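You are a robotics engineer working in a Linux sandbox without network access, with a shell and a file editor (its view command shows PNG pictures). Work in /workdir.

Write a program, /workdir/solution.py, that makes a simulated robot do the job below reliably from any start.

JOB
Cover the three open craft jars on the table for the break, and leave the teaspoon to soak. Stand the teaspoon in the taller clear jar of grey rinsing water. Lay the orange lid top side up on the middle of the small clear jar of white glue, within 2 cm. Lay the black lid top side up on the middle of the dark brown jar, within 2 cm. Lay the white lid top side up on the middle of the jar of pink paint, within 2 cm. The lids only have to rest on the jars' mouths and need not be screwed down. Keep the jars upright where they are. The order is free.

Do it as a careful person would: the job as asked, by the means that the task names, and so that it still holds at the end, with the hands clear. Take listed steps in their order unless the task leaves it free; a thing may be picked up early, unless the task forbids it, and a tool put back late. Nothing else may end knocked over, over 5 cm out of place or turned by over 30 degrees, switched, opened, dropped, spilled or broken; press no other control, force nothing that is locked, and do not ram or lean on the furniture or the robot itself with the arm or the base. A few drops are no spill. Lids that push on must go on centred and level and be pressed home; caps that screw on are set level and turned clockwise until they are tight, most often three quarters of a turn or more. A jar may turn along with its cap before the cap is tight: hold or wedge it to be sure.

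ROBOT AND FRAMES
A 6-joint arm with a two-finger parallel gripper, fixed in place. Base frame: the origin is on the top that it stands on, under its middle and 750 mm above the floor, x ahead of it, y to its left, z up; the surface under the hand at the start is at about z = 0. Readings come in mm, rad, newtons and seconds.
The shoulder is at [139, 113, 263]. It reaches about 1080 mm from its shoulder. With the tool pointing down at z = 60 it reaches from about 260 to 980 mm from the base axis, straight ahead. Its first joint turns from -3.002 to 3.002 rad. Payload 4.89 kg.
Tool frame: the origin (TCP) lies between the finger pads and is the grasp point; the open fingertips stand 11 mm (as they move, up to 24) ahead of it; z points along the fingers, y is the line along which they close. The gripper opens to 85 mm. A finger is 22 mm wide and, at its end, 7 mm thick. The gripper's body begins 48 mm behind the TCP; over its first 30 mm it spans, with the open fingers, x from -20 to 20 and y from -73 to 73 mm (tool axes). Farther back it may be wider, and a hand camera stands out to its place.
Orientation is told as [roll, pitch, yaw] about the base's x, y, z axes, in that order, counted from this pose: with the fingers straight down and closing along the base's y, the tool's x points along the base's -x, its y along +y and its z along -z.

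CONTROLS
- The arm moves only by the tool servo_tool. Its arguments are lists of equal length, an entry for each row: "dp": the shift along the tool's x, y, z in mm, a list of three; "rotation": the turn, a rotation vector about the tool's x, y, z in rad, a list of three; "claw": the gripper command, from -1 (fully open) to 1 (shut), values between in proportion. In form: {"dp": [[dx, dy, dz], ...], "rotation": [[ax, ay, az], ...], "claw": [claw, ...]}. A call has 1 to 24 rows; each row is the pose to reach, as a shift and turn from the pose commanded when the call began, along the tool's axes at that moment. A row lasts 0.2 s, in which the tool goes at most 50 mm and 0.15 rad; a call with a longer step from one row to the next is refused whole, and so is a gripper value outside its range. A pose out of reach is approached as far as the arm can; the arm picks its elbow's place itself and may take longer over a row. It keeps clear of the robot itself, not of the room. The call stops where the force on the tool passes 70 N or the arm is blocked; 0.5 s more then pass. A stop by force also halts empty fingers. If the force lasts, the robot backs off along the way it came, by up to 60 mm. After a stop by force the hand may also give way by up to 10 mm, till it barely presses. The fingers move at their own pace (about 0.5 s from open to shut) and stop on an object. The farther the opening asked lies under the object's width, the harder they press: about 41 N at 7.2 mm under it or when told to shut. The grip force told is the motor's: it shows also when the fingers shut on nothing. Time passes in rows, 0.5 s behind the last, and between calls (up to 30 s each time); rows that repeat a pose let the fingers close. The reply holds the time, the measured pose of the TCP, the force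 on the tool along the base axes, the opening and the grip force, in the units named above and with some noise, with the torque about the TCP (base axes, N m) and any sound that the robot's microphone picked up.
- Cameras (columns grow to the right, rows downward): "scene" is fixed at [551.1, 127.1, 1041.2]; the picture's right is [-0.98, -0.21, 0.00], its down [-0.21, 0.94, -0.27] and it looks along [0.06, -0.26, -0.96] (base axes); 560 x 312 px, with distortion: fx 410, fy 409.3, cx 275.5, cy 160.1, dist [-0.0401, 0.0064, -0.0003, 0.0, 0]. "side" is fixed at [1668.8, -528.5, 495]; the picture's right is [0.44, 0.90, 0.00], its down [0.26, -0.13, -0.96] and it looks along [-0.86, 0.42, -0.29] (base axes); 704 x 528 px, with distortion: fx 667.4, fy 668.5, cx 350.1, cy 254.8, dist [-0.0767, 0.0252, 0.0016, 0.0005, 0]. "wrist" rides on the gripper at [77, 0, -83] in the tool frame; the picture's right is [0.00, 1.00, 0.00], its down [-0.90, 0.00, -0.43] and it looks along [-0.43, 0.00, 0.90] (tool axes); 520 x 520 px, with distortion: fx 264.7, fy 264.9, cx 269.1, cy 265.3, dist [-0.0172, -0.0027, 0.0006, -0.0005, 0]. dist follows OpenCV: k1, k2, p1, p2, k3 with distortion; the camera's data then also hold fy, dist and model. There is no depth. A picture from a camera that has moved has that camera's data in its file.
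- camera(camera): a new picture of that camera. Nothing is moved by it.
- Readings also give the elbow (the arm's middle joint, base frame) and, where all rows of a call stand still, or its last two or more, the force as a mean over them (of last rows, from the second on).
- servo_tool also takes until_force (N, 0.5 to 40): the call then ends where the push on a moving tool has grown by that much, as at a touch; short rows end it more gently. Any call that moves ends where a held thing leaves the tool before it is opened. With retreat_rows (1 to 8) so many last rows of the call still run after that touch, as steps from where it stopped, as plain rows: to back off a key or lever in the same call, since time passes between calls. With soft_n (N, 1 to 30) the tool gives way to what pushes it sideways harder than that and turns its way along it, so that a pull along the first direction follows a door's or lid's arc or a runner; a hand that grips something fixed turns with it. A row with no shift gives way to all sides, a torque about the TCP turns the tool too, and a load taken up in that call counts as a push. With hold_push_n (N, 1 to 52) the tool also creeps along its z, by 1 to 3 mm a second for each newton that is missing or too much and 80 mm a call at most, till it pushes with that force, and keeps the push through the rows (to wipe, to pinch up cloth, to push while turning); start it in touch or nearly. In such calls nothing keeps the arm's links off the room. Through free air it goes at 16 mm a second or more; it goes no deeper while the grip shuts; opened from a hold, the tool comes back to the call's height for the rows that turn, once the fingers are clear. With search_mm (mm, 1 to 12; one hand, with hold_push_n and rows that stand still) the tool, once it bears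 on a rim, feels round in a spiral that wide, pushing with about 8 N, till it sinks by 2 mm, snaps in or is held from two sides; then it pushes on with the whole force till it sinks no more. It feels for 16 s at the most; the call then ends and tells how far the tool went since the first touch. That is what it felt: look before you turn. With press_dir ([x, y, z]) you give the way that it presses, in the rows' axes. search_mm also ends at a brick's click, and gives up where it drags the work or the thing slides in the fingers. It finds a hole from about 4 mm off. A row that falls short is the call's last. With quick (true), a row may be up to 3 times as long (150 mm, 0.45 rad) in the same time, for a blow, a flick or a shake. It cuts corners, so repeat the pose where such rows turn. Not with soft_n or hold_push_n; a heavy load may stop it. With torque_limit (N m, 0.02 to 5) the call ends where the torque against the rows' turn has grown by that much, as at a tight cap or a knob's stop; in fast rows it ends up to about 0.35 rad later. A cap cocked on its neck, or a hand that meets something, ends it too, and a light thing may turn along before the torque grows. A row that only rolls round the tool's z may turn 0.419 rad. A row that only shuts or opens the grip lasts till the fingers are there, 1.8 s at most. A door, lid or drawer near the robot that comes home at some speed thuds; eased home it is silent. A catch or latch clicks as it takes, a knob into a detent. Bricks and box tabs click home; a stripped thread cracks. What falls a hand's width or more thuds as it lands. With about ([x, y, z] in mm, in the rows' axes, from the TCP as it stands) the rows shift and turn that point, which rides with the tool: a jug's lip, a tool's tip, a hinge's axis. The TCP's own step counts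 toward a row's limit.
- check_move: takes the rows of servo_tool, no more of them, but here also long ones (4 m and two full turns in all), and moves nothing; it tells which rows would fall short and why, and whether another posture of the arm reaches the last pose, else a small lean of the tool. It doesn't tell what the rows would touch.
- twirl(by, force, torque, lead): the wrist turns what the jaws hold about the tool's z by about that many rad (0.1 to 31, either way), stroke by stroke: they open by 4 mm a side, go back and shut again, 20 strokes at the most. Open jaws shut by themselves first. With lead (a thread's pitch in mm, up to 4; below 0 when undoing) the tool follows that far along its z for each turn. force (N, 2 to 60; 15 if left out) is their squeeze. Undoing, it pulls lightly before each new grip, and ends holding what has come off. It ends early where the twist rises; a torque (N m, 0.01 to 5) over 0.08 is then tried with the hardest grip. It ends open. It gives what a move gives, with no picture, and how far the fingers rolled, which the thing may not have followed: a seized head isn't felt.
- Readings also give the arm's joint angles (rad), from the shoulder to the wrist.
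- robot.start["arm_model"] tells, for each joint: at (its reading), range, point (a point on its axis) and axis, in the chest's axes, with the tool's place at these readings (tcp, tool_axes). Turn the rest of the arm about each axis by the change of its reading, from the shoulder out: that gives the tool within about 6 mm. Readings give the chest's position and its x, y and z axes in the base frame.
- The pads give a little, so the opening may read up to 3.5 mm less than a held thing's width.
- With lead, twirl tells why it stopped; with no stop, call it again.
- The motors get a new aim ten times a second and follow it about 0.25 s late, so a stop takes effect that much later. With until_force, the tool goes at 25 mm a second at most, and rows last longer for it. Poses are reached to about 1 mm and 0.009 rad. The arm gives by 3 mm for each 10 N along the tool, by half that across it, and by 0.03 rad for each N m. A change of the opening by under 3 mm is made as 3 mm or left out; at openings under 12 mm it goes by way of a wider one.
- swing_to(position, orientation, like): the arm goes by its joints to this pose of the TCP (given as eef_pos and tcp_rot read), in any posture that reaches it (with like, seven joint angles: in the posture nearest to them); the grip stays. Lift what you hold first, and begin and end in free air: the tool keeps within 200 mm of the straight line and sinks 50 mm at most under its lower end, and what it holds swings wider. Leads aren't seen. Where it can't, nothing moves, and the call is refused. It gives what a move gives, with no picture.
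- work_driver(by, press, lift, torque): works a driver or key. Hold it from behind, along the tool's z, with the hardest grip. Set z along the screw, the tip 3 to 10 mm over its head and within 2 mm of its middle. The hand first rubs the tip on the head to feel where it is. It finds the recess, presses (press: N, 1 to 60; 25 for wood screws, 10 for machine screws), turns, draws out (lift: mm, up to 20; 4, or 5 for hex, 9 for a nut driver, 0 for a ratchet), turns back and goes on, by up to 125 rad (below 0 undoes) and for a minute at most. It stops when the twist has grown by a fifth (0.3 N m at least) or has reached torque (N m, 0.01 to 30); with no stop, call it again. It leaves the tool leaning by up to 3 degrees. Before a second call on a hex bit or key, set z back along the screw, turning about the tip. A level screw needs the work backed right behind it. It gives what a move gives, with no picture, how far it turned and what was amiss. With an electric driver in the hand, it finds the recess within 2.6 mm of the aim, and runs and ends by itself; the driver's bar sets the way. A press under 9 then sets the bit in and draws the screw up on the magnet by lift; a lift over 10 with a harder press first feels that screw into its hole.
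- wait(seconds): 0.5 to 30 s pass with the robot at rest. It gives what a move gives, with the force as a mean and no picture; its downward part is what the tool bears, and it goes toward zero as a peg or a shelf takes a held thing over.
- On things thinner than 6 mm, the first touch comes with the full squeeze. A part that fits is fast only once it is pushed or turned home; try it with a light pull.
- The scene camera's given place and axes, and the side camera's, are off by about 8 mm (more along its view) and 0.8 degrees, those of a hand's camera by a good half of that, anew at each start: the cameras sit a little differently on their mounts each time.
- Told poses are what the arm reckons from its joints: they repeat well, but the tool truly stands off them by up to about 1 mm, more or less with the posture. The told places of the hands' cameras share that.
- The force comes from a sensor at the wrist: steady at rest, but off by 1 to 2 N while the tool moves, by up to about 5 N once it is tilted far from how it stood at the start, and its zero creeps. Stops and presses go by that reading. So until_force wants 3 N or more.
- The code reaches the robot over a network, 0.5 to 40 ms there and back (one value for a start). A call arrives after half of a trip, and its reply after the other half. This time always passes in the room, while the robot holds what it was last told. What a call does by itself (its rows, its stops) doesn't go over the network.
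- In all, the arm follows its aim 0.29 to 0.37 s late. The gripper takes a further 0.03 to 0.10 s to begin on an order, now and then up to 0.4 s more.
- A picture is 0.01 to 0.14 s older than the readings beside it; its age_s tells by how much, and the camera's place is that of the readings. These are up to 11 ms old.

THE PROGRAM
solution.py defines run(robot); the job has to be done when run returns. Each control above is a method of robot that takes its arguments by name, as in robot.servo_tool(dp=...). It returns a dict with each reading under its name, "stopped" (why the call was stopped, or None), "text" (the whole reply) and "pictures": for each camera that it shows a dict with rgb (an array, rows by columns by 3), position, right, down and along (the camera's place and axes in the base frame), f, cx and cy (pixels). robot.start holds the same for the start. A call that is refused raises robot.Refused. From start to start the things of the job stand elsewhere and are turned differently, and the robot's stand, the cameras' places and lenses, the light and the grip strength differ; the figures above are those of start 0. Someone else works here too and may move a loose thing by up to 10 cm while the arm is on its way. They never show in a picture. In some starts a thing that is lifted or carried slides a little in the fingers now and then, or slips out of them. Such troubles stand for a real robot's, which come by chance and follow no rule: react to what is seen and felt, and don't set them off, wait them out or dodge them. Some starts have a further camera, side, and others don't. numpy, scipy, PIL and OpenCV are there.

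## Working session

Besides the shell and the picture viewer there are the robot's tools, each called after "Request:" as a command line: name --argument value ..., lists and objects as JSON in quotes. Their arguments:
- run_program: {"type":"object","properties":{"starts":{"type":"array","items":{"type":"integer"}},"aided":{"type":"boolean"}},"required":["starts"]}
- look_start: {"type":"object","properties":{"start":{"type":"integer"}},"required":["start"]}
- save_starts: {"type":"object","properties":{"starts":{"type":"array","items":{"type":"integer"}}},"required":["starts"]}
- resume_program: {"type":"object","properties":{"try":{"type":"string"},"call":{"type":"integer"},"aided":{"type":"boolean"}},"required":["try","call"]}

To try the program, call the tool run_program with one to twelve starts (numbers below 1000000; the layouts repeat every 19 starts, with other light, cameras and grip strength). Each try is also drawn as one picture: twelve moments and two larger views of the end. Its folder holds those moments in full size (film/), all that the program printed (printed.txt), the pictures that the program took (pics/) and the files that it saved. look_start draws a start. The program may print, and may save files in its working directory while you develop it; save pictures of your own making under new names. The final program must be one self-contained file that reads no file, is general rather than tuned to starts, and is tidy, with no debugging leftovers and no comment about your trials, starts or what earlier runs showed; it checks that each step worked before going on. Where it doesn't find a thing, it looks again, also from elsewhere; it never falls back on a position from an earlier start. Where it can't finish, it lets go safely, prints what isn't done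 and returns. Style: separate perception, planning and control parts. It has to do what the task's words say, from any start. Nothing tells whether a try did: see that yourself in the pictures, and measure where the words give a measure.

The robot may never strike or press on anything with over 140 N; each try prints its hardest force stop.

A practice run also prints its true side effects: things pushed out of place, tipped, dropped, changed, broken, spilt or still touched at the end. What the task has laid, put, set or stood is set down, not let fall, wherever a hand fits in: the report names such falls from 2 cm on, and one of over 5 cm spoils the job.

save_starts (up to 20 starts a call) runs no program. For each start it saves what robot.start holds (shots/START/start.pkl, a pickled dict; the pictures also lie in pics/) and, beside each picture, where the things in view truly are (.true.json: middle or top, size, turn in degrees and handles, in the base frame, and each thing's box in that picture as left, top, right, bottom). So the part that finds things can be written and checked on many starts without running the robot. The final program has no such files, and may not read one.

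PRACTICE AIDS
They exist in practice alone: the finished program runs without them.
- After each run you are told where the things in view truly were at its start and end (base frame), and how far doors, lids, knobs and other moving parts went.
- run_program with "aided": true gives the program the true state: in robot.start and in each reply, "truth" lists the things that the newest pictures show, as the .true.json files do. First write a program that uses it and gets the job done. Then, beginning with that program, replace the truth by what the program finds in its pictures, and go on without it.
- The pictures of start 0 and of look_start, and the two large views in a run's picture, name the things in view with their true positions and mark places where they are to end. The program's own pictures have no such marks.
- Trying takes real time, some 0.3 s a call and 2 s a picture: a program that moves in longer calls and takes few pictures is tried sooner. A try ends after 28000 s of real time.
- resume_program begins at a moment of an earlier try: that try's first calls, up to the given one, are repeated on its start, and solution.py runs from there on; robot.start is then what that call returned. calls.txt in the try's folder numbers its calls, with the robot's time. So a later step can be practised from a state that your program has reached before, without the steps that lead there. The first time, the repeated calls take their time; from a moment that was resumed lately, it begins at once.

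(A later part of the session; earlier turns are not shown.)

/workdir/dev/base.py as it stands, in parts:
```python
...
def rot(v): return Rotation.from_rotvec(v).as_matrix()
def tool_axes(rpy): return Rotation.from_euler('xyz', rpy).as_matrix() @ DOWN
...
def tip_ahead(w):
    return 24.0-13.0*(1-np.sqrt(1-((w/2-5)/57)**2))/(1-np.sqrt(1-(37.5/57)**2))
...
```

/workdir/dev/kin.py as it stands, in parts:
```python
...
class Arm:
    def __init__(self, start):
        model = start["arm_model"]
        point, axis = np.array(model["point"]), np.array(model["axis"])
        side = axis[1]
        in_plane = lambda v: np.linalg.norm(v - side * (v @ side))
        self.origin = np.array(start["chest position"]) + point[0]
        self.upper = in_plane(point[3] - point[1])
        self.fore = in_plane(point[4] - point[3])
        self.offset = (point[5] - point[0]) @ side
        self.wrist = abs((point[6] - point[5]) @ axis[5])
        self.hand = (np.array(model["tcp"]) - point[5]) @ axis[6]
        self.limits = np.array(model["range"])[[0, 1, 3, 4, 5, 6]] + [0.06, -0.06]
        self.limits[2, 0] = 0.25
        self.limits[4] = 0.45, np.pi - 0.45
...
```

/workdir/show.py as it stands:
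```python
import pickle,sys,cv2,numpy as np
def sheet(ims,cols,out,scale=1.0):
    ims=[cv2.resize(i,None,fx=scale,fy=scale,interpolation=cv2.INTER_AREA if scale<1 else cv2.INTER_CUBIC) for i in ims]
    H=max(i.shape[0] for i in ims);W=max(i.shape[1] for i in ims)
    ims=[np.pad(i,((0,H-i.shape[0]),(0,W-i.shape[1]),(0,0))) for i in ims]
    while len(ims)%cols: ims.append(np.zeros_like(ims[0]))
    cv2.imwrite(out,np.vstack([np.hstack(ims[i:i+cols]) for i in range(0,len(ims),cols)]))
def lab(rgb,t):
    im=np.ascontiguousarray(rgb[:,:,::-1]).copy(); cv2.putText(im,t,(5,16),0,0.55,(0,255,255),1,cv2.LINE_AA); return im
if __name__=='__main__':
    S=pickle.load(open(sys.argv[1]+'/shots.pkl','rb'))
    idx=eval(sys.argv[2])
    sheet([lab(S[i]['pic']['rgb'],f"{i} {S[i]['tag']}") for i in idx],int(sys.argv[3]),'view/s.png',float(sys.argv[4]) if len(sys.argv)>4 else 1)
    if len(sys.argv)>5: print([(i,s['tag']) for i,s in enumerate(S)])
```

Request:
run_program --starts '[31,32,33,34,35,36,37]' --aided true

```text
start 31: the program ran to its end; ended at 70 s after 49 calls; force stops 0; side effects: none; picture: runs/005_start31/film.png
truly, at the start (base frame, mm): teaspoon middle [677.0, -599.0, 7.0], turned -84.0 degrees; water jar middle [255.0, -516.0, 40.0], turned -17.0 degrees; glue jar lid middle [488.0, -389.0, 7.0], turned 45.0 degrees; glue jar middle [265.0, -204.0, 25.0], turned -36.0 degrees; resin jar lid middle [375.0, -276.0, 7.0], turned 45.0 degrees; resin jar middle [467.0, -588.0, 25.0], turned 111.0 degrees; pink paint jar lid middle [587.0, -474.0, 7.0], turned 45.0 degrees; pink paint jar middle [354.0, -462.0, 25.0], turned 84.0 degrees
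truly, at the end (base frame, mm): teaspoon middle [677.0, -599.0, 7.0], turned -84.0 degrees; water jar middle [255.0, -516.0, 40.0], turned -17.0 degrees; glue jar lid middle [488.0, -389.0, 7.0], turned 45.0 degrees; glue jar middle [265.0, -204.0, 25.0], turned -36.0 degrees; resin jar lid middle [375.0, -276.0, 7.0], turned 45.0 degrees; resin jar middle [467.0, -588.0, 25.0], turned 111.0 degrees; pink paint jar lid middle [587.0, -474.0, 7.0], turned 45.0 degrees; pink paint jar middle [354.0, -462.0, 25.0], turned 84.0 degrees; ink pad middle [499.0, -795.0, 8.0], turned 135.0 degrees; rubber stamp middle [371.0, -760.0, 39.0], turned 135.0 degrees
truly, parts that move: wheel plate turns from 0 (shut) to 360 (open) degrees: -0 at the start, -0 to -0 on the way, -0 at the end; glue gun power key slides from 0 (shut) to 3 (open) mm: -0 at the start, -0 to -0 on the way, -0 at the end

start 32: the program ran to its end; ended at 72 s after 51 calls; force stops 0; side effects: none; picture: runs/005_start32/film.png
truly, at the start (base frame, mm): teaspoon middle [826.0, -134.0, 7.0], turned 84.0 degrees; water jar middle [523.0, -165.0, 40.0], turned -72.0 degrees; glue jar lid middle [620.0, 70.0, 7.0], turned 90.0 degrees; glue jar middle [379.0, 78.0, 25.0], turned 107.0 degrees; resin jar lid middle [460.0, 70.0, 7.0], turned 90.0 degrees; resin jar middle [925.0, -84.0, 25.0], turned -110.0 degrees; pink paint jar lid middle [750.0, 80.0, 7.0], turned 90.0 degrees; pink paint jar middle [551.0, -27.0, 25.0], turned 124.0 degrees; plywood plaque middle [560.0, -379.0, 3.0], turned 90.0 degrees; big clay pot middle [530.0, -535.0, 86.0], turned 90.0 degrees; plywood plaque middle [645.0, -379.0, 3.0], turned 90.0 degrees; wheel plate middle [530.0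, -535.0, 44.0], turned to -0.0 degrees (shut 0.0, open 360.0); sponge middle [340.0, -175.0, 16.0]; painting wheel middle [530.0, -535.0, 17.0], turned 90.0 degrees; sequin sachet middle [287.0, -328.0, 10.0], turned 87.0 degrees; mount card middle [740.0, -385.0, 1.0], turned 180.0 degrees
truly, at the end (base frame, mm): teaspoon middle [826.0, -134.0, 7.0], turned 84.0 degrees; water jar middle [523.0, -165.0, 40.0], turned -72.0 degrees; glue jar lid middle [620.0, 70.0, 7.0], turned 90.0 degrees; glue jar middle [379.0, 78.0, 25.0], turned 107.0 degrees; resin jar lid middle [460.0, 70.0, 7.0], turned 90.0 degrees; resin jar middle [925.0, -84.0, 25.0], turned -110.0 degrees; pink paint jar lid middle [750.0, 80.0, 7.0], turned 90.0 degrees; pink paint jar middle [551.0, -27.0, 25.0], turned 124.0 degrees; ink pad middle [915.0, -210.0, 8.0], turned 180.0 degrees; rubber stamp middle [800.0, -275.0, 39.0], turned 180.0 degrees; gift card middle [930.0, -370.0, 0.0], turned -180.0 degrees; mount card middle [815.0, -380.0, 1.0], turned 174.0 degrees; mount card middle [740.0, -385.0, 1.0], turned 180.0 degrees; plywood plaque middle [645.0, -379.0, 3.0], turned 90.0 degrees; glue gun power key middle [879.0, -522.0, 24.0], slid to -0.0 (shut 0.0, open 3.0); glue trigger middle [890.0, -540.0, 87.0], slid to -0.0 (shut 0.0, open 10.0)
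truly, parts that move: wheel plate turns from 0 (shut) to 360 (open) degrees: -0 at the start, -0 to -0 on the way, -0 at the end; punch lever turns from 0 (shut) to 18 (open) degrees: -0 at the start, -0 to -0 on the way, -0 at the end; glue trigger slides from 0 (shut) to 10 (open) mm: -0 at the start, -0 to -0 on the way, -0 at the end; hot glue stick slides from 0 (shut) to 40 (open) mm: 0 at the start, 0 to 0 on the way, 0 at the end; glue gun power key slides from 0 (shut) to 3 (open) mm: -0 at the start, -0 to -0 on the way, -0 at the end

start 33: the program ran to its end; ended at 86 s after 52 calls; force stops 0; side effects: none; picture: runs/005_start33/film.png
truly, at the start (base frame, mm): teaspoon middle [720.0, -29.0, 7.0], turned -38.0 degrees; water jar middle [751.0, -249.0, 40.0], turned -178.0 degrees; glue jar lid middle [670.0, 70.0, 7.0], turned 90.0 degrees; glue jar middle [326.0, -85.0, 25.0], turned -9.0 degrees; resin jar lid middle [510.0, 70.0, 7.0], turned 90.0 degrees; resin jar middle [915.0, -87.0, 25.0], turned 96.0 degrees; pink paint jar lid middle [800.0, 80.0, 7.0], turned 90.0 degrees; pink paint jar middle [400.0, 85.0, 25.0], turned -174.0 degrees; sponge middle [390.0, -175.0, 16.0]
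truly, at the end (base frame, mm): teaspoon middle [720.0, -29.0, 7.0], turned -38.0 degrees; water jar middle [751.0, -249.0, 40.0], turned -178.0 degrees; glue jar lid middle [670.0, 70.0, 7.0], turned 90.0 degrees; glue jar middle [326.0, -85.0, 25.0], turned -9.0 degrees; resin jar lid middle [510.0, 70.0, 7.0], turned 90.0 degrees; resin jar middle [915.0, -87.0, 25.0], turned 96.0 degrees; pink paint jar lid middle [800.0, 80.0, 7.0], turned 90.0 degrees; pink paint jar middle [400.0, 85.0, 25.0], turned -174.0 degrees; ink pad middle [965.0, -210.0, 8.0], turned 180.0 degrees; rubber stamp middle [850.0, -275.0, 39.0], turned 180.0 degrees; mount card middle [865.0, -380.0, 1.0], turned 174.0 degrees; gift card middle [980.0, -370.0, 0.0], turned -180.0 degrees; mount card middle [790.0, -385.0, 1.0], turned 180.0 degrees; plywood plaque middle [695.0, -379.0, 3.0], turned 90.0 degrees; glue gun power key middle [929.0, -522.0, 24.0], slid to -0.0 (shut 0.0, open 3.0); plywood plaque middle [610.0, -379.0, 3.0], turned 90.0 degrees
truly, parts that move: glue trigger slides from 0 (shut) to 10 (open) mm: -0 at the start, -0 to -0 on the way, -0 at the end; glue gun power key slides from 0 (shut) to 3 (open) mm: -0 at the start, -0 to -0 on the way, -0 at the end; punch lever turns from 0 (shut) to 18 (open) degrees: -0 at the start, -0 to -0 on the way, -0 at the end

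start 34: the program ran to its end; ended at 74 s after 51 calls; force stops 0; side effects: none; picture: runs/005_start34/film.png
truly, at the start (base frame, mm): teaspoon middle [922.0, 68.0, 7.0], turned 133.0 degrees; water jar middle [549.0, -242.0, 40.0], turned -167.0 degrees; glue jar lid middle [670.0, 70.0, 7.0], turned 90.0 degrees; glue jar middle [221.0, -102.0, 25.0], turned -20.0 degrees; resin jar lid middle [510.0, 70.0, 7.0], turned 90.0 degrees; resin jar middle [674.0, -23.0, 25.0], turned -72.0 degrees; pink paint jar lid middle [800.0, 80.0, 7.0], turned 90.0 degrees; pink paint jar middle [542.0, -105.0, 25.0], turned 123.0 degrees
truly, at the end (base frame, mm): teaspoon middle [922.0, 68.0, 7.0], turned 133.0 degrees; water jar middle [549.0, -242.0, 40.0], turned -167.0 degrees; glue jar lid middle [670.0, 70.0, 7.0], turned 90.0 degrees; glue jar middle [221.0, -102.0, 25.0], turned -20.0 degrees; resin jar lid middle [510.0, 70.0, 7.0], turned 90.0 degrees; resin jar middle [674.0, -23.0, 25.0], turned -72.0 degrees; pink paint jar lid middle [800.0, 80.0, 7.0], turned 90.0 degrees; pink paint jar middle [542.0, -105.0, 25.0], turned 123.0 degrees; ink pad middle [965.0, -210.0, 8.0], turned 180.0 degrees; rubber stamp middle [850.0, -275.0, 39.0], turned 180.0 degrees; gift card middle [980.0, -370.0, 0.0], turned -180.0 degrees; mount card middle [865.0, -380.0, 1.0], turned 174.0 degrees; mount card middle [790.0, -385.0, 1.0], turned 180.0 degrees

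start 35: the program ran to its end; ended at 75 s after 50 calls; force stops 0; side effects: none; picture: runs/005_start35/film.png
truly, at the start (base frame, mm): teaspoon middle [742.0, -639.0, 7.0], turned -103.0 degrees; water jar middle [172.0, -549.0, 40.0], turned 143.0 degrees; glue jar lid middle [523.0, -424.0, 7.0], turned 45.0 degrees; glue jar middle [226.0, -227.0, 25.0], turned 97.0 degrees; resin jar lid middle [410.0, -311.0, 7.0], turned 45.0 degrees; resin jar middle [509.0, -546.0, 25.0], turned -85.0 degrees; pink paint jar lid middle [622.0, -509.0, 7.0], turned 45.0 degrees; pink paint jar middle [407.0, -455.0, 25.0], turned -56.0 degrees; sponge middle [152.0, -400.0, 16.0]
truly, at the end (base frame, mm): teaspoon middle [742.0, -639.0, 7.0], turned -103.0 degrees; water jar middle [172.0, -549.0, 40.0], turned 143.0 degrees; glue jar lid middle [523.0, -424.0, 7.0], turned 45.0 degrees; glue jar middle [226.0, -227.0, 25.0], turned 97.0 degrees; resin jar lid middle [410.0, -311.0, 7.0], turned 45.0 degrees; resin jar middle [509.0, -546.0, 25.0], turned -85.0 degrees; pink paint jar lid middle [622.0, -509.0, 7.0], turned 45.0 degrees; pink paint jar middle [407.0, -455.0, 25.0], turned -56.0 degrees; ink pad middle [534.0, -831.0, 8.0], turned 135.0 degrees; rubber stamp middle [407.0, -795.0, 39.0], turned 135.0 degrees; gift card middle [431.0, -955.0, 0.0], turned 135.0 degrees; mount card middle [343.0, -880.0, 1.0], turned 129.0 degrees; mount card middle [286.0, -831.0, 1.0], turned 135.0 degrees
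truly, parts that move: punch pin slides from 0 (shut) to 7 (open) mm: -0 at the start, -0 to -0 on the way, -0 at the end; wheel plate turns from 0 (shut) to 360 (open) degrees: -0 at the start, -0 to -0 on the way, -0 at the end

start 36: the program ran to its end; ended at 70 s after 50 calls; force stops 0; side effects: none; picture: runs/005_start36/film.png
truly, at the start (base frame, mm): teaspoon middle [546.0, -639.0, 7.0], turned 56.0 degrees; water jar middle [399.0, -676.0, 40.0], turned 60.0 degrees; glue jar lid middle [523.0, -424.0, 7.0], turned 45.0 degrees; glue jar middle [181.0, -250.0, 25.0], turned -73.0 degrees; resin jar lid middle [410.0, -311.0, 7.0], turned 45.0 degrees; resin jar middle [464.0, -576.0, 25.0], turned -47.0 degrees; pink paint jar lid middle [622.0, -509.0, 7.0], turned 45.0 degrees; pink paint jar middle [373.0, -429.0, 25.0], turned -76.0 degrees
truly, at the end (base frame, mm): teaspoon middle [546.0, -639.0, 7.0], turned 56.0 degrees; water jar middle [399.0, -676.0, 40.0], turned 60.0 degrees; glue jar lid middle [523.0, -424.0, 7.0], turned 45.0 degrees; glue jar middle [181.0, -250.0, 25.0], turned -73.0 degrees; resin jar lid middle [410.0, -311.0, 7.0], turned 45.0 degrees; resin jar middle [464.0, -576.0, 25.0], turned -47.0 degrees; pink paint jar lid middle [622.0, -509.0, 7.0], turned 45.0 degrees; pink paint jar middle [373.0, -429.0, 25.0], turned -76.0 degrees; ink pad middle [534.0, -831.0, 8.0], turned 135.0 degrees; rubber stamp middle [406.0, -796.0, 39.0], turned 135.0 degrees; gift card middle [431.0, -955.0, 0.0], turned 135.0 degrees; mount card middle [343.0, -880.0, 1.0], turned 129.0 degrees; mount card middle [286.0, -831.0, 1.0], turned 135.0 degrees; plywood plaque middle [223.0, -760.0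, 3.0], turned 45.0 degrees; plywood plaque middle [163.0, -699.0, 3.0], turned 45.0 degrees
truly, parts that move: punch lever turns from 0 (shut) to 18 (open) degrees: -0 at the start, -0 to -0 on the way, -0 at the end

start 37: the program ran to its end; ended at 78 s after 50 calls; force stops 0; side effects: none; picture: runs/005_start37/film.png
truly, at the start (base frame, mm): teaspoon middle [781.0, -86.0, 7.0], turned 135.0 degrees; water jar middle [530.0, -237.0, 40.0], turned 142.0 degrees; glue jar lid middle [670.0, 70.0, 7.0], turned 90.0 degrees; glue jar middle [332.0, 67.0, 25.0], turned -104.0 degrees; resin jar lid middle [510.0, 70.0, 7.0], turned 90.0 degrees; resin jar middle [937.0, 73.0, 25.0], turned 73.0 degrees; pink paint jar lid middle [800.0, 80.0, 7.0], turned 90.0 degrees; pink paint jar middle [557.0, -22.0, 25.0], turned 105.0 degrees; sponge middle [390.0, -175.0, 16.0]
truly, at the end (base frame, mm): teaspoon middle [781.0, -86.0, 7.0], turned 135.0 degrees; water jar middle [530.0, -237.0, 40.0], turned 142.0 degrees; glue jar lid middle [670.0, 70.0, 7.0], turned 90.0 degrees; glue jar middle [332.0, 67.0, 25.0], turned -104.0 degrees; resin jar lid middle [510.0, 70.0, 7.0], turned 90.0 degrees; resin jar middle [937.0, 73.0, 25.0], turned 73.0 degrees; pink paint jar lid middle [800.0, 80.0, 7.0], turned 90.0 degrees; pink paint jar middle [557.0, -22.0, 25.0], turned 105.0 degrees; ink pad middle [965.0, -209.0, 8.0], turned -180.0 degrees; rubber stamp middle [850.0, -275.0, 39.0], turned -180.0 degrees
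truly, parts that move: wheel plate turns from 0 (shut) to 360 (open) degrees: -0 at the start, -0 to -0 on the way, -0 at the end; glue trigger slides from 0 (shut) to 10 (open) mm: -0 at the start, -0 to -0 on the way, -0 at the end; glue gun power key slides from 0 (shut) to 3 (open) mm: -0 at the start, -0 to -0 on the way, -0 at the end
```

```bash
cd /workdir; cat runs/00[45]*/printed.txt | sort | uniq -c | head; df -h . | tail -1; du -sh runs; python3 show.py runs/005_start34 "range(17)" 5 0.72
```

```text
/dev/vda        252G  2.0G   80G   3% /
590M	runs
```

View /workdir/view/s.png

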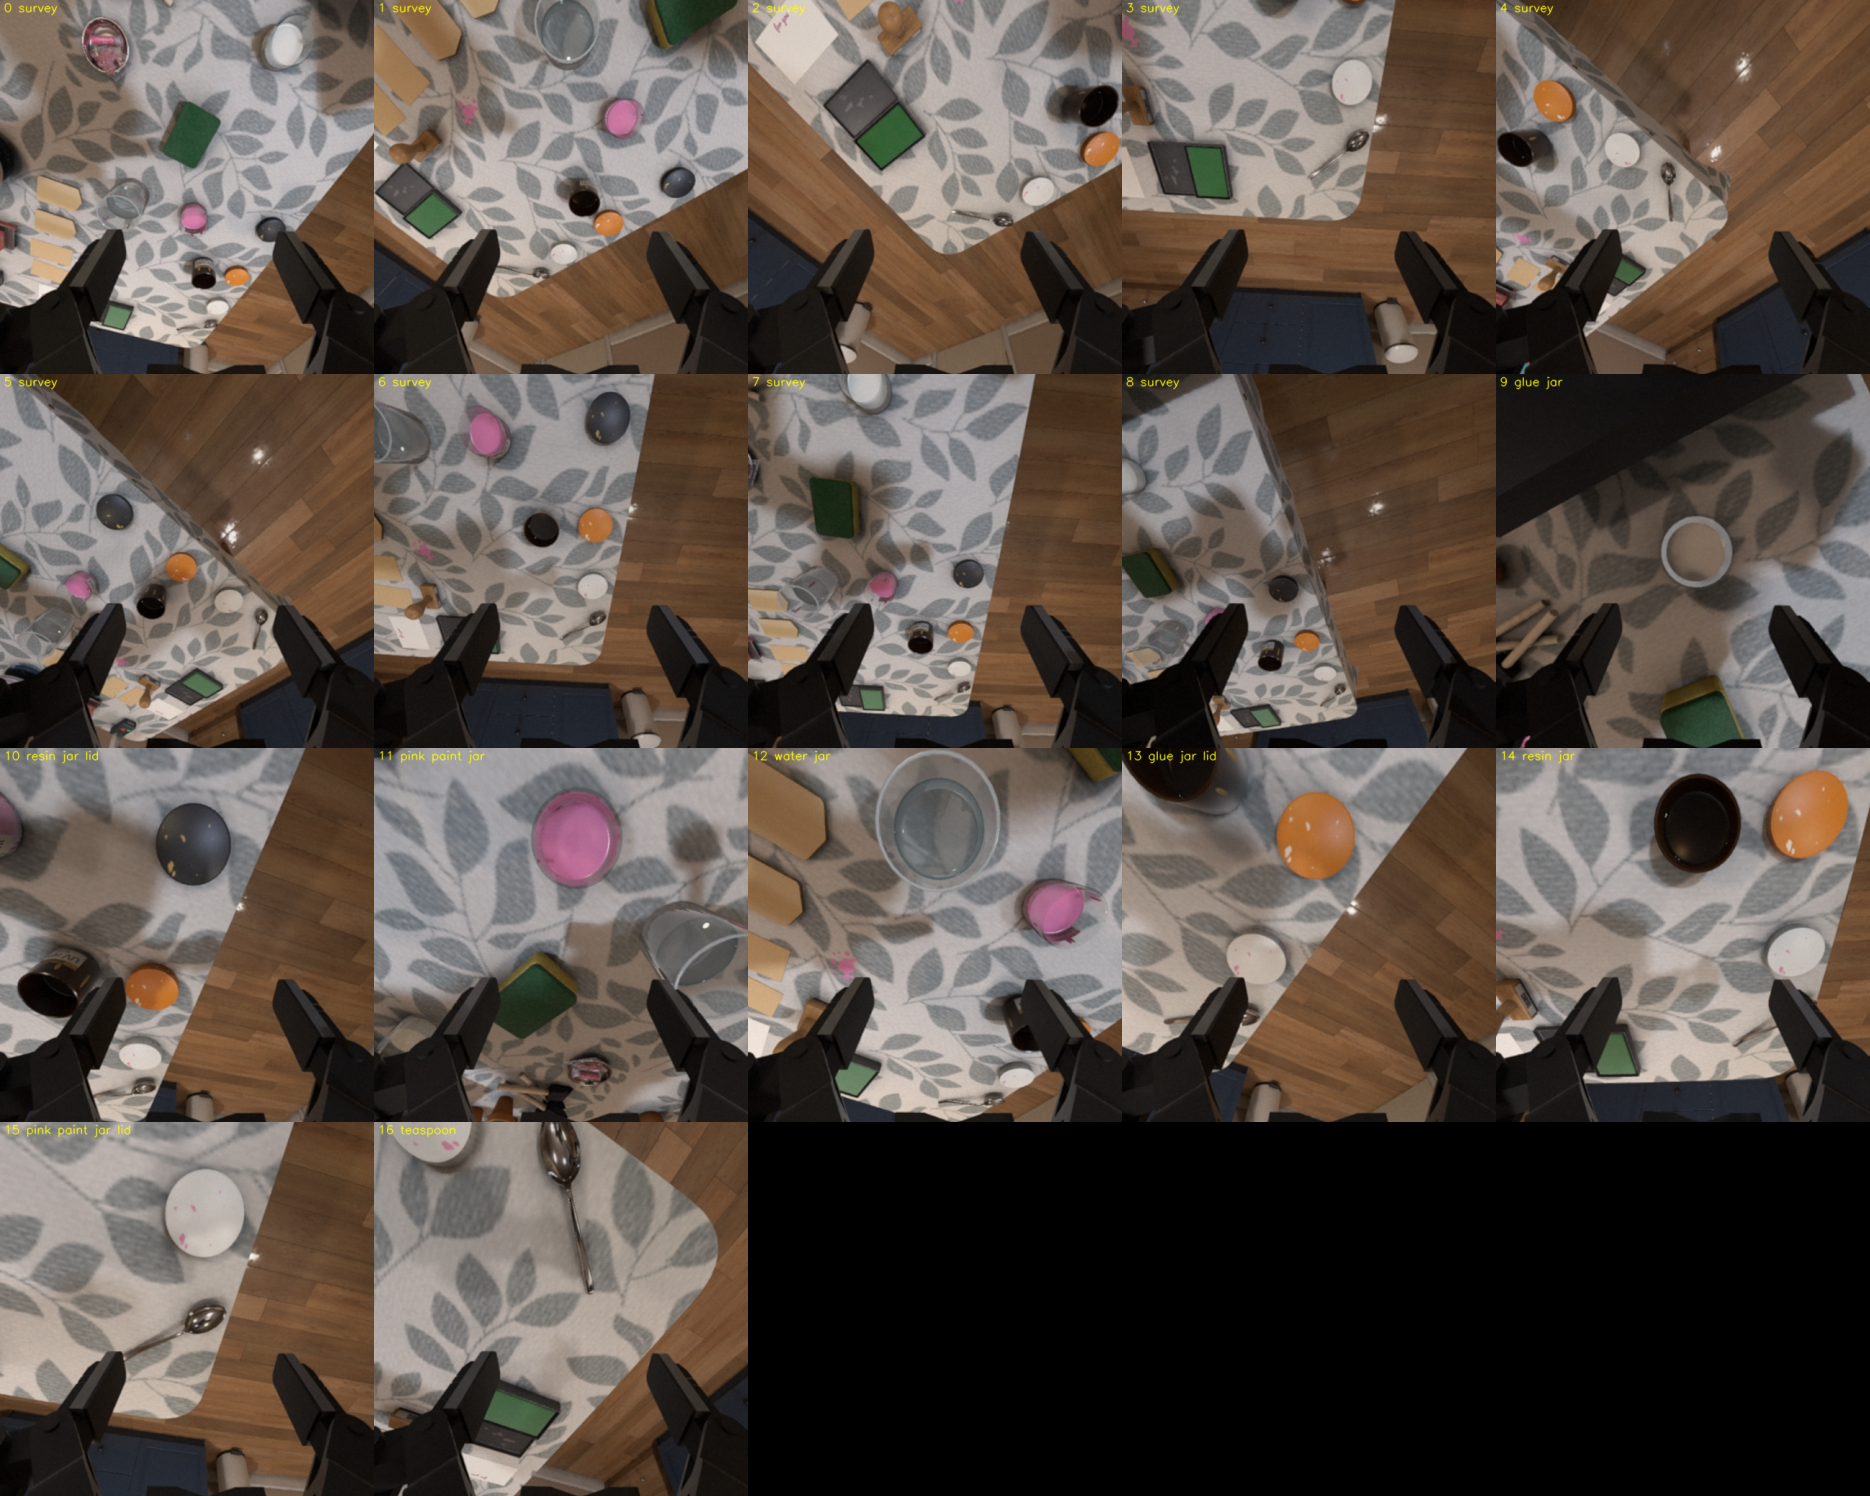

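```bash
cd /workdir/dev; cat > data.py <<'E'
import pickle,glob,json,numpy as np,os
NAMES={'orange lid':'glue jar lid','black lid':'resin jar lid','white lid':'pink paint jar lid','glue jar':'glue jar','brown jar':'resin jar','paint jar':'pink paint jar','water jar':'water jar','teaspoon':'teaspoon'}
def load(s):
    d=glob.glob(f'/workdir/runs/00[45]_start{s}')[0]
    S=pickle.load(open(d+'/shots.pkl','rb')); st=pickle.load(open(d+'/start.pkl','rb'))
    T={t['name']:t for t in st['truth']}
    for x in S: T.update({t['name']:t for t in x['reply']['truth']})
    return st,S,T
E
cat > cam.py <<'E'
from scipy import ndimage, optimize, signal
LENS = np.array([77.0, 0.0, -83.0])
class View:
    def __init__(self, picture, tool=None, opening=85.0, mount=None):
        self.rgb = picture["rgb"].astype(np.float32) / 255
        self.told = np.array(picture["position"], float), Rotation.from_matrix(np.column_stack([picture[k] for k in ("right", "down", "along")])).as_matrix()
        self.focal = np.array([picture["f"], picture.get("fy", picture["f"])])
        self.centre = np.array([picture["cx"], picture["cy"]])
        self.dist = np.array(picture.get("dist", np.zeros(5)), float)
        self.tool, self.opening = tool, opening
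        self.remount(np.zeros(6) if mount is None else mount)
    def remount(self, mount):
        position, axes = self.told
        self.position, self.axes = position + axes @ mount[:3], axes @ rot(mount[3:])
        self.free = np.ones(self.rgb.shape[:2], np.uint8)
        self.free[[0, 1, -2, -1]] = 0; self.free[:, [0, 1, -2, -1]] = 0
        if self.tool is not None:
            self._hide_hand()
    def _hide_hand(self):
        tcp, axes = self.tool
        half, tip = self.opening / 2, tip_ahead(self.opening)
        pad = [(x, half + y, tip + z) for x in (-13, 13) for y in (-2, 11) for z in (2, -40)]
        link = [(x, half + y, tip - 36) for x in (-21, 21) for y in (-3, 28)] + [(x, y, -66) for x in (-21, 21) for y in (0, 78)]
        body = [(x, y, z) for x in (-38, 38) for y in (0, 45) for z in (-50, -66)]
        for part in (pad, link, body):
            for side in (1, -1):
                corners = self.project(tcp + np.array(part) * (1, side, 1) @ axes.T, bend=False)
                cv2.fillConvexPoly(self.free, cv2.convexHull(corners.astype(np.int32)), 0)
    def project(self, points, bend=True):
        local = (points - self.position) @ self.axes
        xy = local[..., :2] / np.maximum(local[..., 2:], 1.0)
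        if bend:
            k1, k2, p1, p2, k3 = self.dist
            x, y = xy[..., 0], xy[..., 1]
            r2 = np.minimum(x * x + y * y, 3.0)
            k = 1 + r2 * (k1 + r2 * (k2 + r2 * k3))
            xy = np.stack([x * k + 2 * p1 * x * y + p2 * (r2 + 2 * x * x), y * k + 2 * p2 * x * y + p1 * (r2 + 2 * y * y)], -1)
        return np.clip(xy * self.focal + self.centre, -9999, 9999)
    def sample(self, points):
        uv = self.project(points).astype(np.float32).reshape(-1, points.shape[-2], 2)
        colour = cv2.remap(self.rgb, uv, None, cv2.INTER_LINEAR)
        seen = cv2.remap(self.free, uv, None, cv2.INTER_NEAREST)
        return colour.reshape(points.shape), seen.reshape(points.shape[:-1]) > 0
class Grid:
    def __init__(self, low, high, step):
        self.low, self.step = np.array(low[:2], float), step
        xs, ys = (np.arange(low[i], high[i], step) for i in (0, 1))
        self.xy = np.stack(np.meshgrid(xs, ys), -1)
        self.shape = self.xy.shape[:2]
    def at(self, z):
        return np.dstack([self.xy, np.full(self.shape, float(z))])
    def place(self, column, row):
        return self.low + self.step * np.array([column, row], float).T
def blur(image, sigma):
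    return cv2.GaussianBlur(image, (0, 0), sigma)
def from_above(view, grid, z=0.0, slant=1.25):
    colour, seen = view.sample(grid.at(z))
    seen &= np.linalg.norm(grid.xy - view.position[:2], axis=-1) < slant * (view.position[2] - z)
    return colour, seen
def peak(score):
    row, column = np.unravel_index(np.argmax(score), score.shape)
    if not (0 < row < score.shape[0] - 1 and 0 < column < score.shape[1] - 1):
        return None
    def vertex(a, b, c): return 0.5 * (a - c) / min(a - 2 * b + c, -1e-9)
    return np.array([column + vertex(*score[row, column - 1:column + 2]), row + vertex(*score[row - 1:row + 2, column])])
def calibrate(views, mount=np.zeros(6)):
    spots = np.array([v.position[:2] for v in views])
    grid = Grid(spots.min(0) - 250, spots.max(0) + 250, 1.5)
    half = 16
    for reach in (14, 4):
        flats = []
        for view in views:
            colour, seen = from_above(view, grid, slant=1.0)
            grey = np.log(blur(colour.mean(-1), 0.8) + 0.03)
            spread = np.ptp(blur(colour, 2), axis=-1) / (colour.max(-1) + 0.02)
            plain = seen & (spread < 0.35) & (grey > np.log(0.15))
            flats.append((grey - blur(grey, 6), cv2.blur(plain.astype(np.float32), (2 * half + 9,) * 2) > 0.99, cv2.erode(seen.astype(np.uint8), np.ones((2 * (half + reach) + 1,) * 2), borderValue=0) > 0))
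        pairs = []
        for row in range(half + reach, grid.shape[0] - half - reach, 24):
            for column in range(half + reach, grid.shape[1] - half - reach, 24):
                showing = [i for i, (_, plain, seen) in enumerate(flats) if plain[row, column] and seen[row, column]]
                for i, j in itertools.combinations(showing, 2):
                    cut = lambda k, w: flats[k][0][row - w:row + w + 1, column - w:column + w + 1]
                    score = cv2.matchTemplate(cut(j, half + reach), cut(i, half), cv2.TM_CCOEFF_NORMED)
                    best = peak(score)
                    if best is not None and score.max() > 0.8:
                        pairs.append([(i, *grid.place(column, row)), (j, *grid.place(column + best[0] - reach, row + best[1] - reach))])
        if len(pairs) < 30:
            return None
        pairs = np.array(pairs)
        index = pairs[..., 0].astype(int)
        now = np.array([v.position for v in views])[index], np.array([v.axes for v in views])[index]
        told = np.array([v.told[0] for v in views])[index], np.array([v.told[1] for v in views])[index]
        rays = np.einsum("npij,npi->npj", now[1], np.dstack([pairs[..., 1:], np.zeros(index.shape)]) - now[0])
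        def gaps(m):
            eye = told[0] + told[1] @ m[:3]
            way = np.einsum("npij,npj->npi", told[1] @ rot(m[3:]), rays)
            hit = eye - way * eye[..., 2:] / way[..., 2:]
            return np.r_[(hit[:, 0, :2] - hit[:, 1, :2]).ravel(), m / (8, 8, 8, 0.02, 0.02, 0.02)]
        fit = optimize.least_squares(gaps, mount, loss="soft_l1" if reach>5 else "cauchy", f_scale=1.0, x_scale=(1, 1, 1, 0.003, 0.003, 0.003))
        mount = fit.x
        for view in views:
            view.remount(mount)
        calibrate.info=(len(pairs), np.median(np.abs(fit.fun)), np.sqrt(np.diag(np.linalg.inv(fit.jac.T@fit.jac))))
    return mount
import itertools
E
cd ..; cat > t2.py <<'E'
import sys; sys.path.insert(0,'dev')
exec(open('dev/base.py').read()); exec(open('dev/kin.py').read()); exec(open('dev/cam.py').read())
from data import *; from show import sheet
M={}
for s in range(19,38):
    st,S,T=load(s)
    V=[View(x['pic'],(np.array(x['last']['eef_pos']),tool_axes(x['last']['tcp_rot'])),x['last']['grip_width']) for x in S]
    t=time.time(); n=sum(x['tag']=='survey' for x in S); m=calibrate(V[:n]); i=calibrate.info
    for v in V: v.remount(m)
    m2=calibrate(V,m)
    print(s,n,m*[1,1,1,1e3,1e3,1e3],i[0],round(i[1],2),i[2]*[1,1,1,1e3,1e3,1e3],round(time.time()-t,1),(m2-m)*[1,1,1,1e3,1e3,1e3])
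    M[s]=m
    if s in(19,20,21,22,23,24):
        im=(V[3].rgb[:,:,::-1]*255).astype(np.uint8).copy(); im[V[3].free==0]//=2; im[V[3].free==0,2]+=80; M[-s]=im
sheet([M[-s] for s in range(19,25)],3,'view/s.png')
pickle.dump(M,open('mounts.pkl','wb'))
E
python3 t2.py
```

```text
19 9 [-1.76  3.86  1.31 -6.32 -5.2  -3.1 ] 780 0.18 [0.19 0.19 0.1  0.5  0.4  0.22] 7.3 [-0.4  -0.53 -0.07 -1.21  0.74  0.2 ]
20 9 [-3.07 -1.35 -1.22  0.02 -1.02 -1.71] 725 0.18 [0.2  0.2  0.1  0.51 0.41 0.22] 7.3 [-0.11 -0.42 -0.16 -0.83  0.29  0.13]
21 9 [ 6.26 -2.27 -8.93 -0.28  0.14  3.23] 922 0.17 [0.18 0.2  0.09 0.49 0.36 0.2 ] 8.0 [-0.11  0.28  0.21  0.42  0.37  0.55]
22 9 [-5.25  0.15  7.88  1.85 -1.9  -5.38] 530 0.22 [0.25 0.25 0.13 0.66 0.54 0.29] 8.5 [-0.41  0.18 -0.17  0.58  1.04  0.44]
23 9 [ 1.33  2.43 -1.15  1.53 -0.59 12.94] 693 0.15 [0.2  0.2  0.11 0.5  0.42 0.23] 6.8 [-0.65  0.04  0.1  -0.1   1.25 -0.08]
24 9 [ 5.34  3.17 -1.36 -0.05  0.   -7.47] 636 0.23 [0.23 0.22 0.12 0.56 0.48 0.27] 6.7 [-0.55  0.23 -0.1   0.61  0.78 -0.4 ]
25 9 [-3.41  5.14 -4.4  -7.55  4.94 -5.8 ] 637 0.16 [0.2  0.23 0.12 0.58 0.4  0.24] 7.1 [ 0.25 -0.04  0.1  -0.36 -0.04  0.82]
26 9 [-4.09  0.93  5.6  10.16 -7.92 -5.43] 574 0.17 [0.22 0.24 0.12 0.61 0.48 0.27] 8.4 [-0.32 -0.16  0.15 -0.59  0.73  0.29]
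27 9 [ 1.84 -0.32 -2.66 -2.39  0.8   7.26] 661 0.2 [0.22 0.22 0.11 0.57 0.45 0.24] 8.1 [-0.31 -0.37  0.2  -1.19  0.89  0.42]
28 9 [-4.62 -0.41  5.61 -2.12 -3.57 -0.99] 793 0.18 [0.18 0.19 0.1  0.49 0.38 0.21] 7.7 [-0.2  -0.77 -0.27 -1.67  0.41 -0.02]
29 9 [-0.91  0.55 -2.18 -3.77  2.72  8.45] 441 0.15 [0.26 0.24 0.14 0.62 0.54 0.31] 6.6 [-0.35 -0.07  0.12 -0.58  0.88  0.36]
30 9 [ 0.66  1.31 -1.04 -2.75 -6.34 -2.74] 720 0.15 [0.22 0.24 0.13 0.63 0.44 0.27] 7.2 [-0.65 -0.03  0.35 -0.62  1.19  0.02]
31 9 [ 2.47  2.39 -5.01  5.91 -2.19  0.5 ] 648 0.17 [0.21 0.23 0.12 0.58 0.42 0.24] 8.2 [ 0.01 -0.22 -0.04 -0.5   0.06  0.21]
32 9 [ 1.71 -5.52 -7.87 -3.58 -0.61 -0.45] 768 0.23 [0.2  0.2  0.1  0.5  0.39 0.22] 7.9 [-0.43 -0.82 -0.15 -1.74  0.68 -0.3 ]
33 9 [ 4.69  1.6   6.14 -2.71  0.38 -6.48] 753 0.28 [0.22 0.22 0.11 0.57 0.46 0.25] 6.5 [ 0.5   0.19 -0.02  0.64 -0.24  1.02]
34 9 [ -2.66  -1.63  10.87 -10.21   0.73 -16.43] 649 0.33 [0.23 0.24 0.13 0.63 0.5  0.3 ] 7.0 [-0.9  -0.13  0.15 -0.61  1.45 -0.33]
35 9 [ 5.47  1.17  3.08 -2.4   0.37  1.94] 621 0.27 [0.25 0.26 0.12 0.66 0.54 0.27] 7.9 [ 0.31 -1.01 -0.15 -2.19 -0.46  0.12]
36 9 [-1.21 -0.95 -4.86 -4.85  5.6  -5.68] 369 0.24 [0.33 0.34 0.17 0.9  0.66 0.35] 7.5 [-0.39 -0.54  0.41 -2.08  1.14  0.67]
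37 9 [-3.37  5.02 -9.63 -3.57  1.41 -4.07] 648 0.18 [0.21 0.26 0.13 0.65 0.41 0.25] 6.4 [ 0.25  0.1   0.32 -0.19 -0.34  0.55]
```

View /workdir/view/s.png

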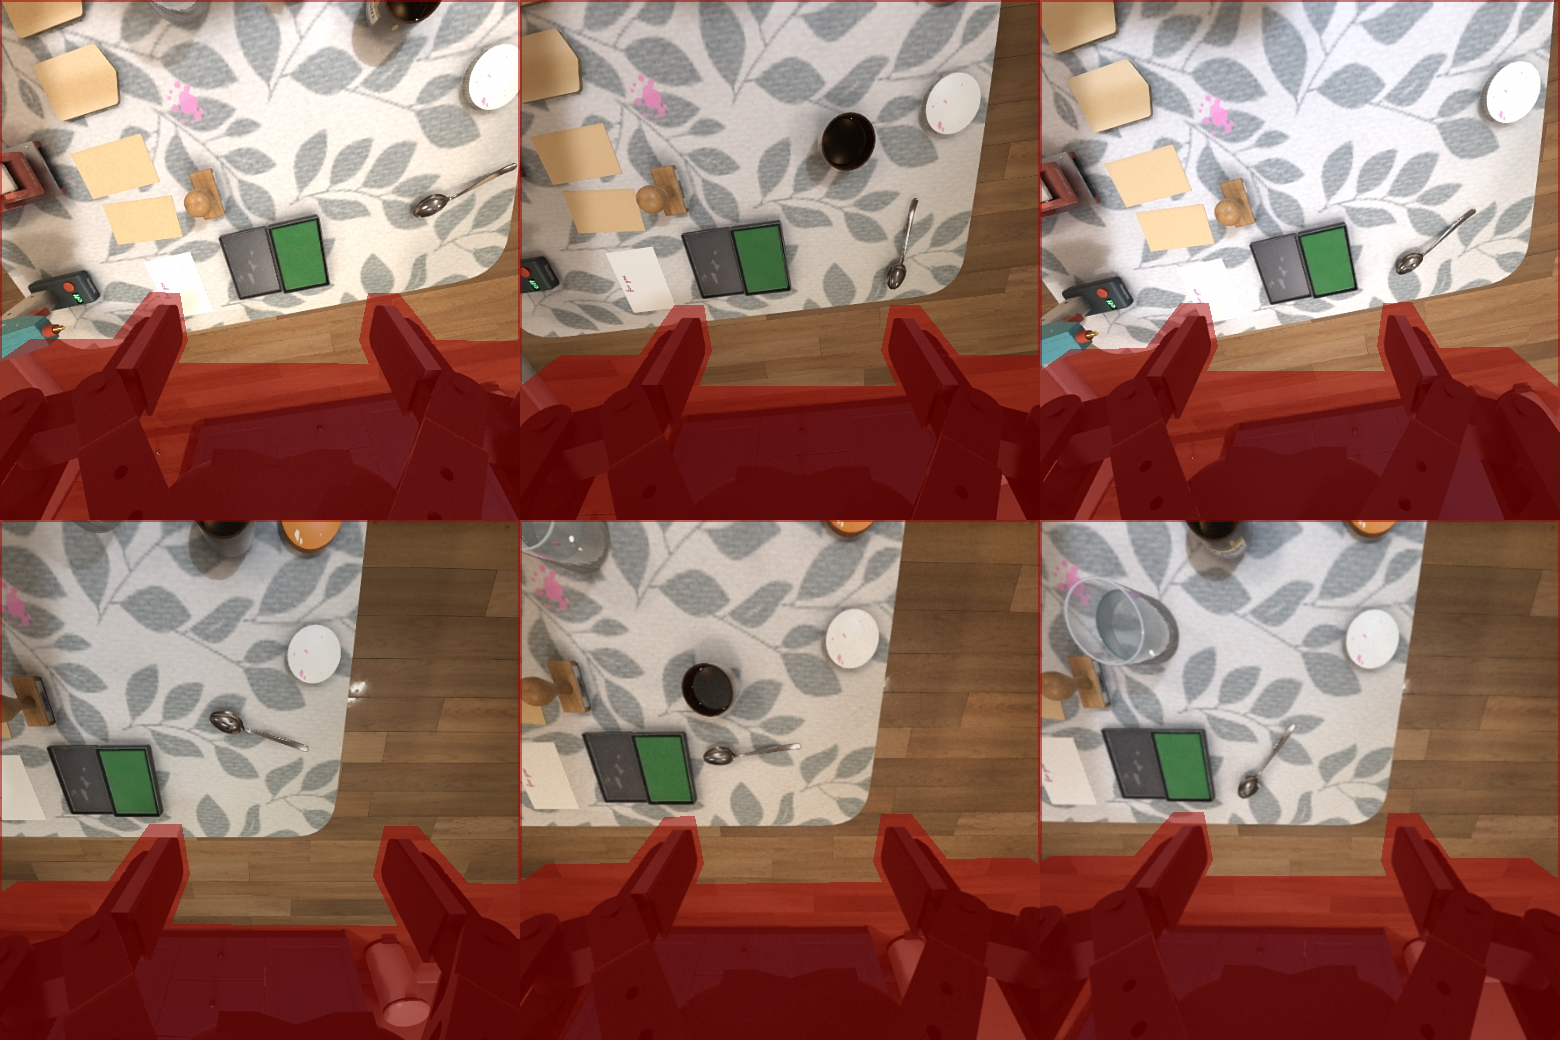

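```bash
cd /workdir; cat > ld.py <<'E'
import sys; sys.path.insert(0,'/workdir/dev')
exec(open('/workdir/dev/base.py').read()); exec(open('/workdir/dev/kin.py').read()); exec(open('/workdir/dev/cam.py').read())
from data import *; from show import sheet
M=pickle.load(open('/workdir/mounts.pkl','rb'))
def views(s):
    st,S,T=load(s)
    V=[View(x['pic'],(np.array(x['last']['eef_pos']),tool_axes(x['last']['tcp_rot'])),x['last']['grip_width'],M[s]) for x in S]
    for v,x in zip(V,S): v.tag=x['tag']
    return st,V,T
def u8(im): return (np.clip(im[:,:,::-1],0,1)*255).astype(np.uint8).copy()
E
cat > t3.py <<'E'
from ld import *
rs=np.arange(20,41,0.25); hs=np.arange(0,90,1.0); a=np.linspace(0,2*np.pi,72,endpoint=False)
acc={n:[np.zeros((len(hs),len(rs)-2)),0] for n in NAMES.values() if n!='teaspoon'}
for s in range(19,38,2):
    st,V,T=views(s)
    for n in acc:
        c=np.array(T[n]['centre'][:2])
        P=np.zeros((len(hs),len(rs),72,3)); P[...,0]=c[0]+rs[:,None]*np.cos(a); P[...,1]=c[1]+rs[:,None]*np.sin(a); P[...,2]=hs[:,None,None]
        for v in V:
            if np.linalg.norm(v.position[:2]-c)>0.7*v.position[2]: continue
            col,seen=v.sample(P)
            if seen.mean()<0.97: continue
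            L=np.log(col+0.03); g=np.linalg.norm(L[:,2:]-L[:,:-2],axis=-1)/0.5
            acc[n][0]+=(g/(g+0.08)).mean(-1); acc[n][1]+=1
ims=[]
for n,(A,k) in acc.items():
    A=A/k; mx=(A==ndimage.maximum_filter(A,(7,7)))
    o=sorted([(round(A[i,j],2),rs[j+1],hs[i]) for i,j in zip(*np.nonzero(mx))],reverse=True)[:5]
    print(n,k,[tuple(map(float,x)) for x in o])
    im=cv2.applyColorMap(cv2.resize(((A-A.min())/np.ptp(A)*255).astype(np.uint8)[::-1],None,fx=3,fy=4),cv2.COLORMAP_VIRIDIS); cv2.putText(im,n,(3,14),0,0.5,(255,255,255)); ims.append(im)
sheet(ims,7,'view/s.png')
E
python3 t3.py
```

```text
glue jar lid 36 [(0.73, 31.5, 10.0), (0.4, 24.0, 56.0), (0.4, 23.0, 58.0), (0.39, 23.5, 65.0), (0.39, 21.5, 78.0)]
resin jar lid 42 [(0.77, 30.75, 12.0), (0.39, 25.0, 51.0), (0.38, 21.0, 81.0), (0.34, 21.75, 15.0), (0.32, 26.5, 81.0)]
pink paint jar lid 33 [(0.67, 31.25, 12.0), (0.32, 40.5, 38.0), (0.32, 22.75, 70.0), (0.32, 21.0, 84.0), (0.32, 20.75, 88.0)]
glue jar 37 [(0.59, 27.0, 21.0), (0.55, 28.25, 51.0), (0.52, 30.5, 34.0), (0.52, 29.75, 39.0), (0.49, 32.5, 13.0)]
resin jar 41 [(0.87, 27.75, 50.0), (0.73, 25.5, 24.0), (0.67, 22.0, 59.0), (0.58, 33.25, 13.0), (0.37, 37.75, 83.0)]
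pink paint jar 37 [(0.62, 26.75, 21.0), (0.58, 27.75, 52.0), (0.55, 29.25, 5.0), (0.54, 29.75, 33.0), (0.54, 29.25, 37.0)]
water jar 35 [(0.64, 34.25, 42.0), (0.62, 36.0, 80.0), (0.54, 38.5, 11.0), (0.5, 29.5, 64.0), (0.44, 32.75, 20.0)]
```

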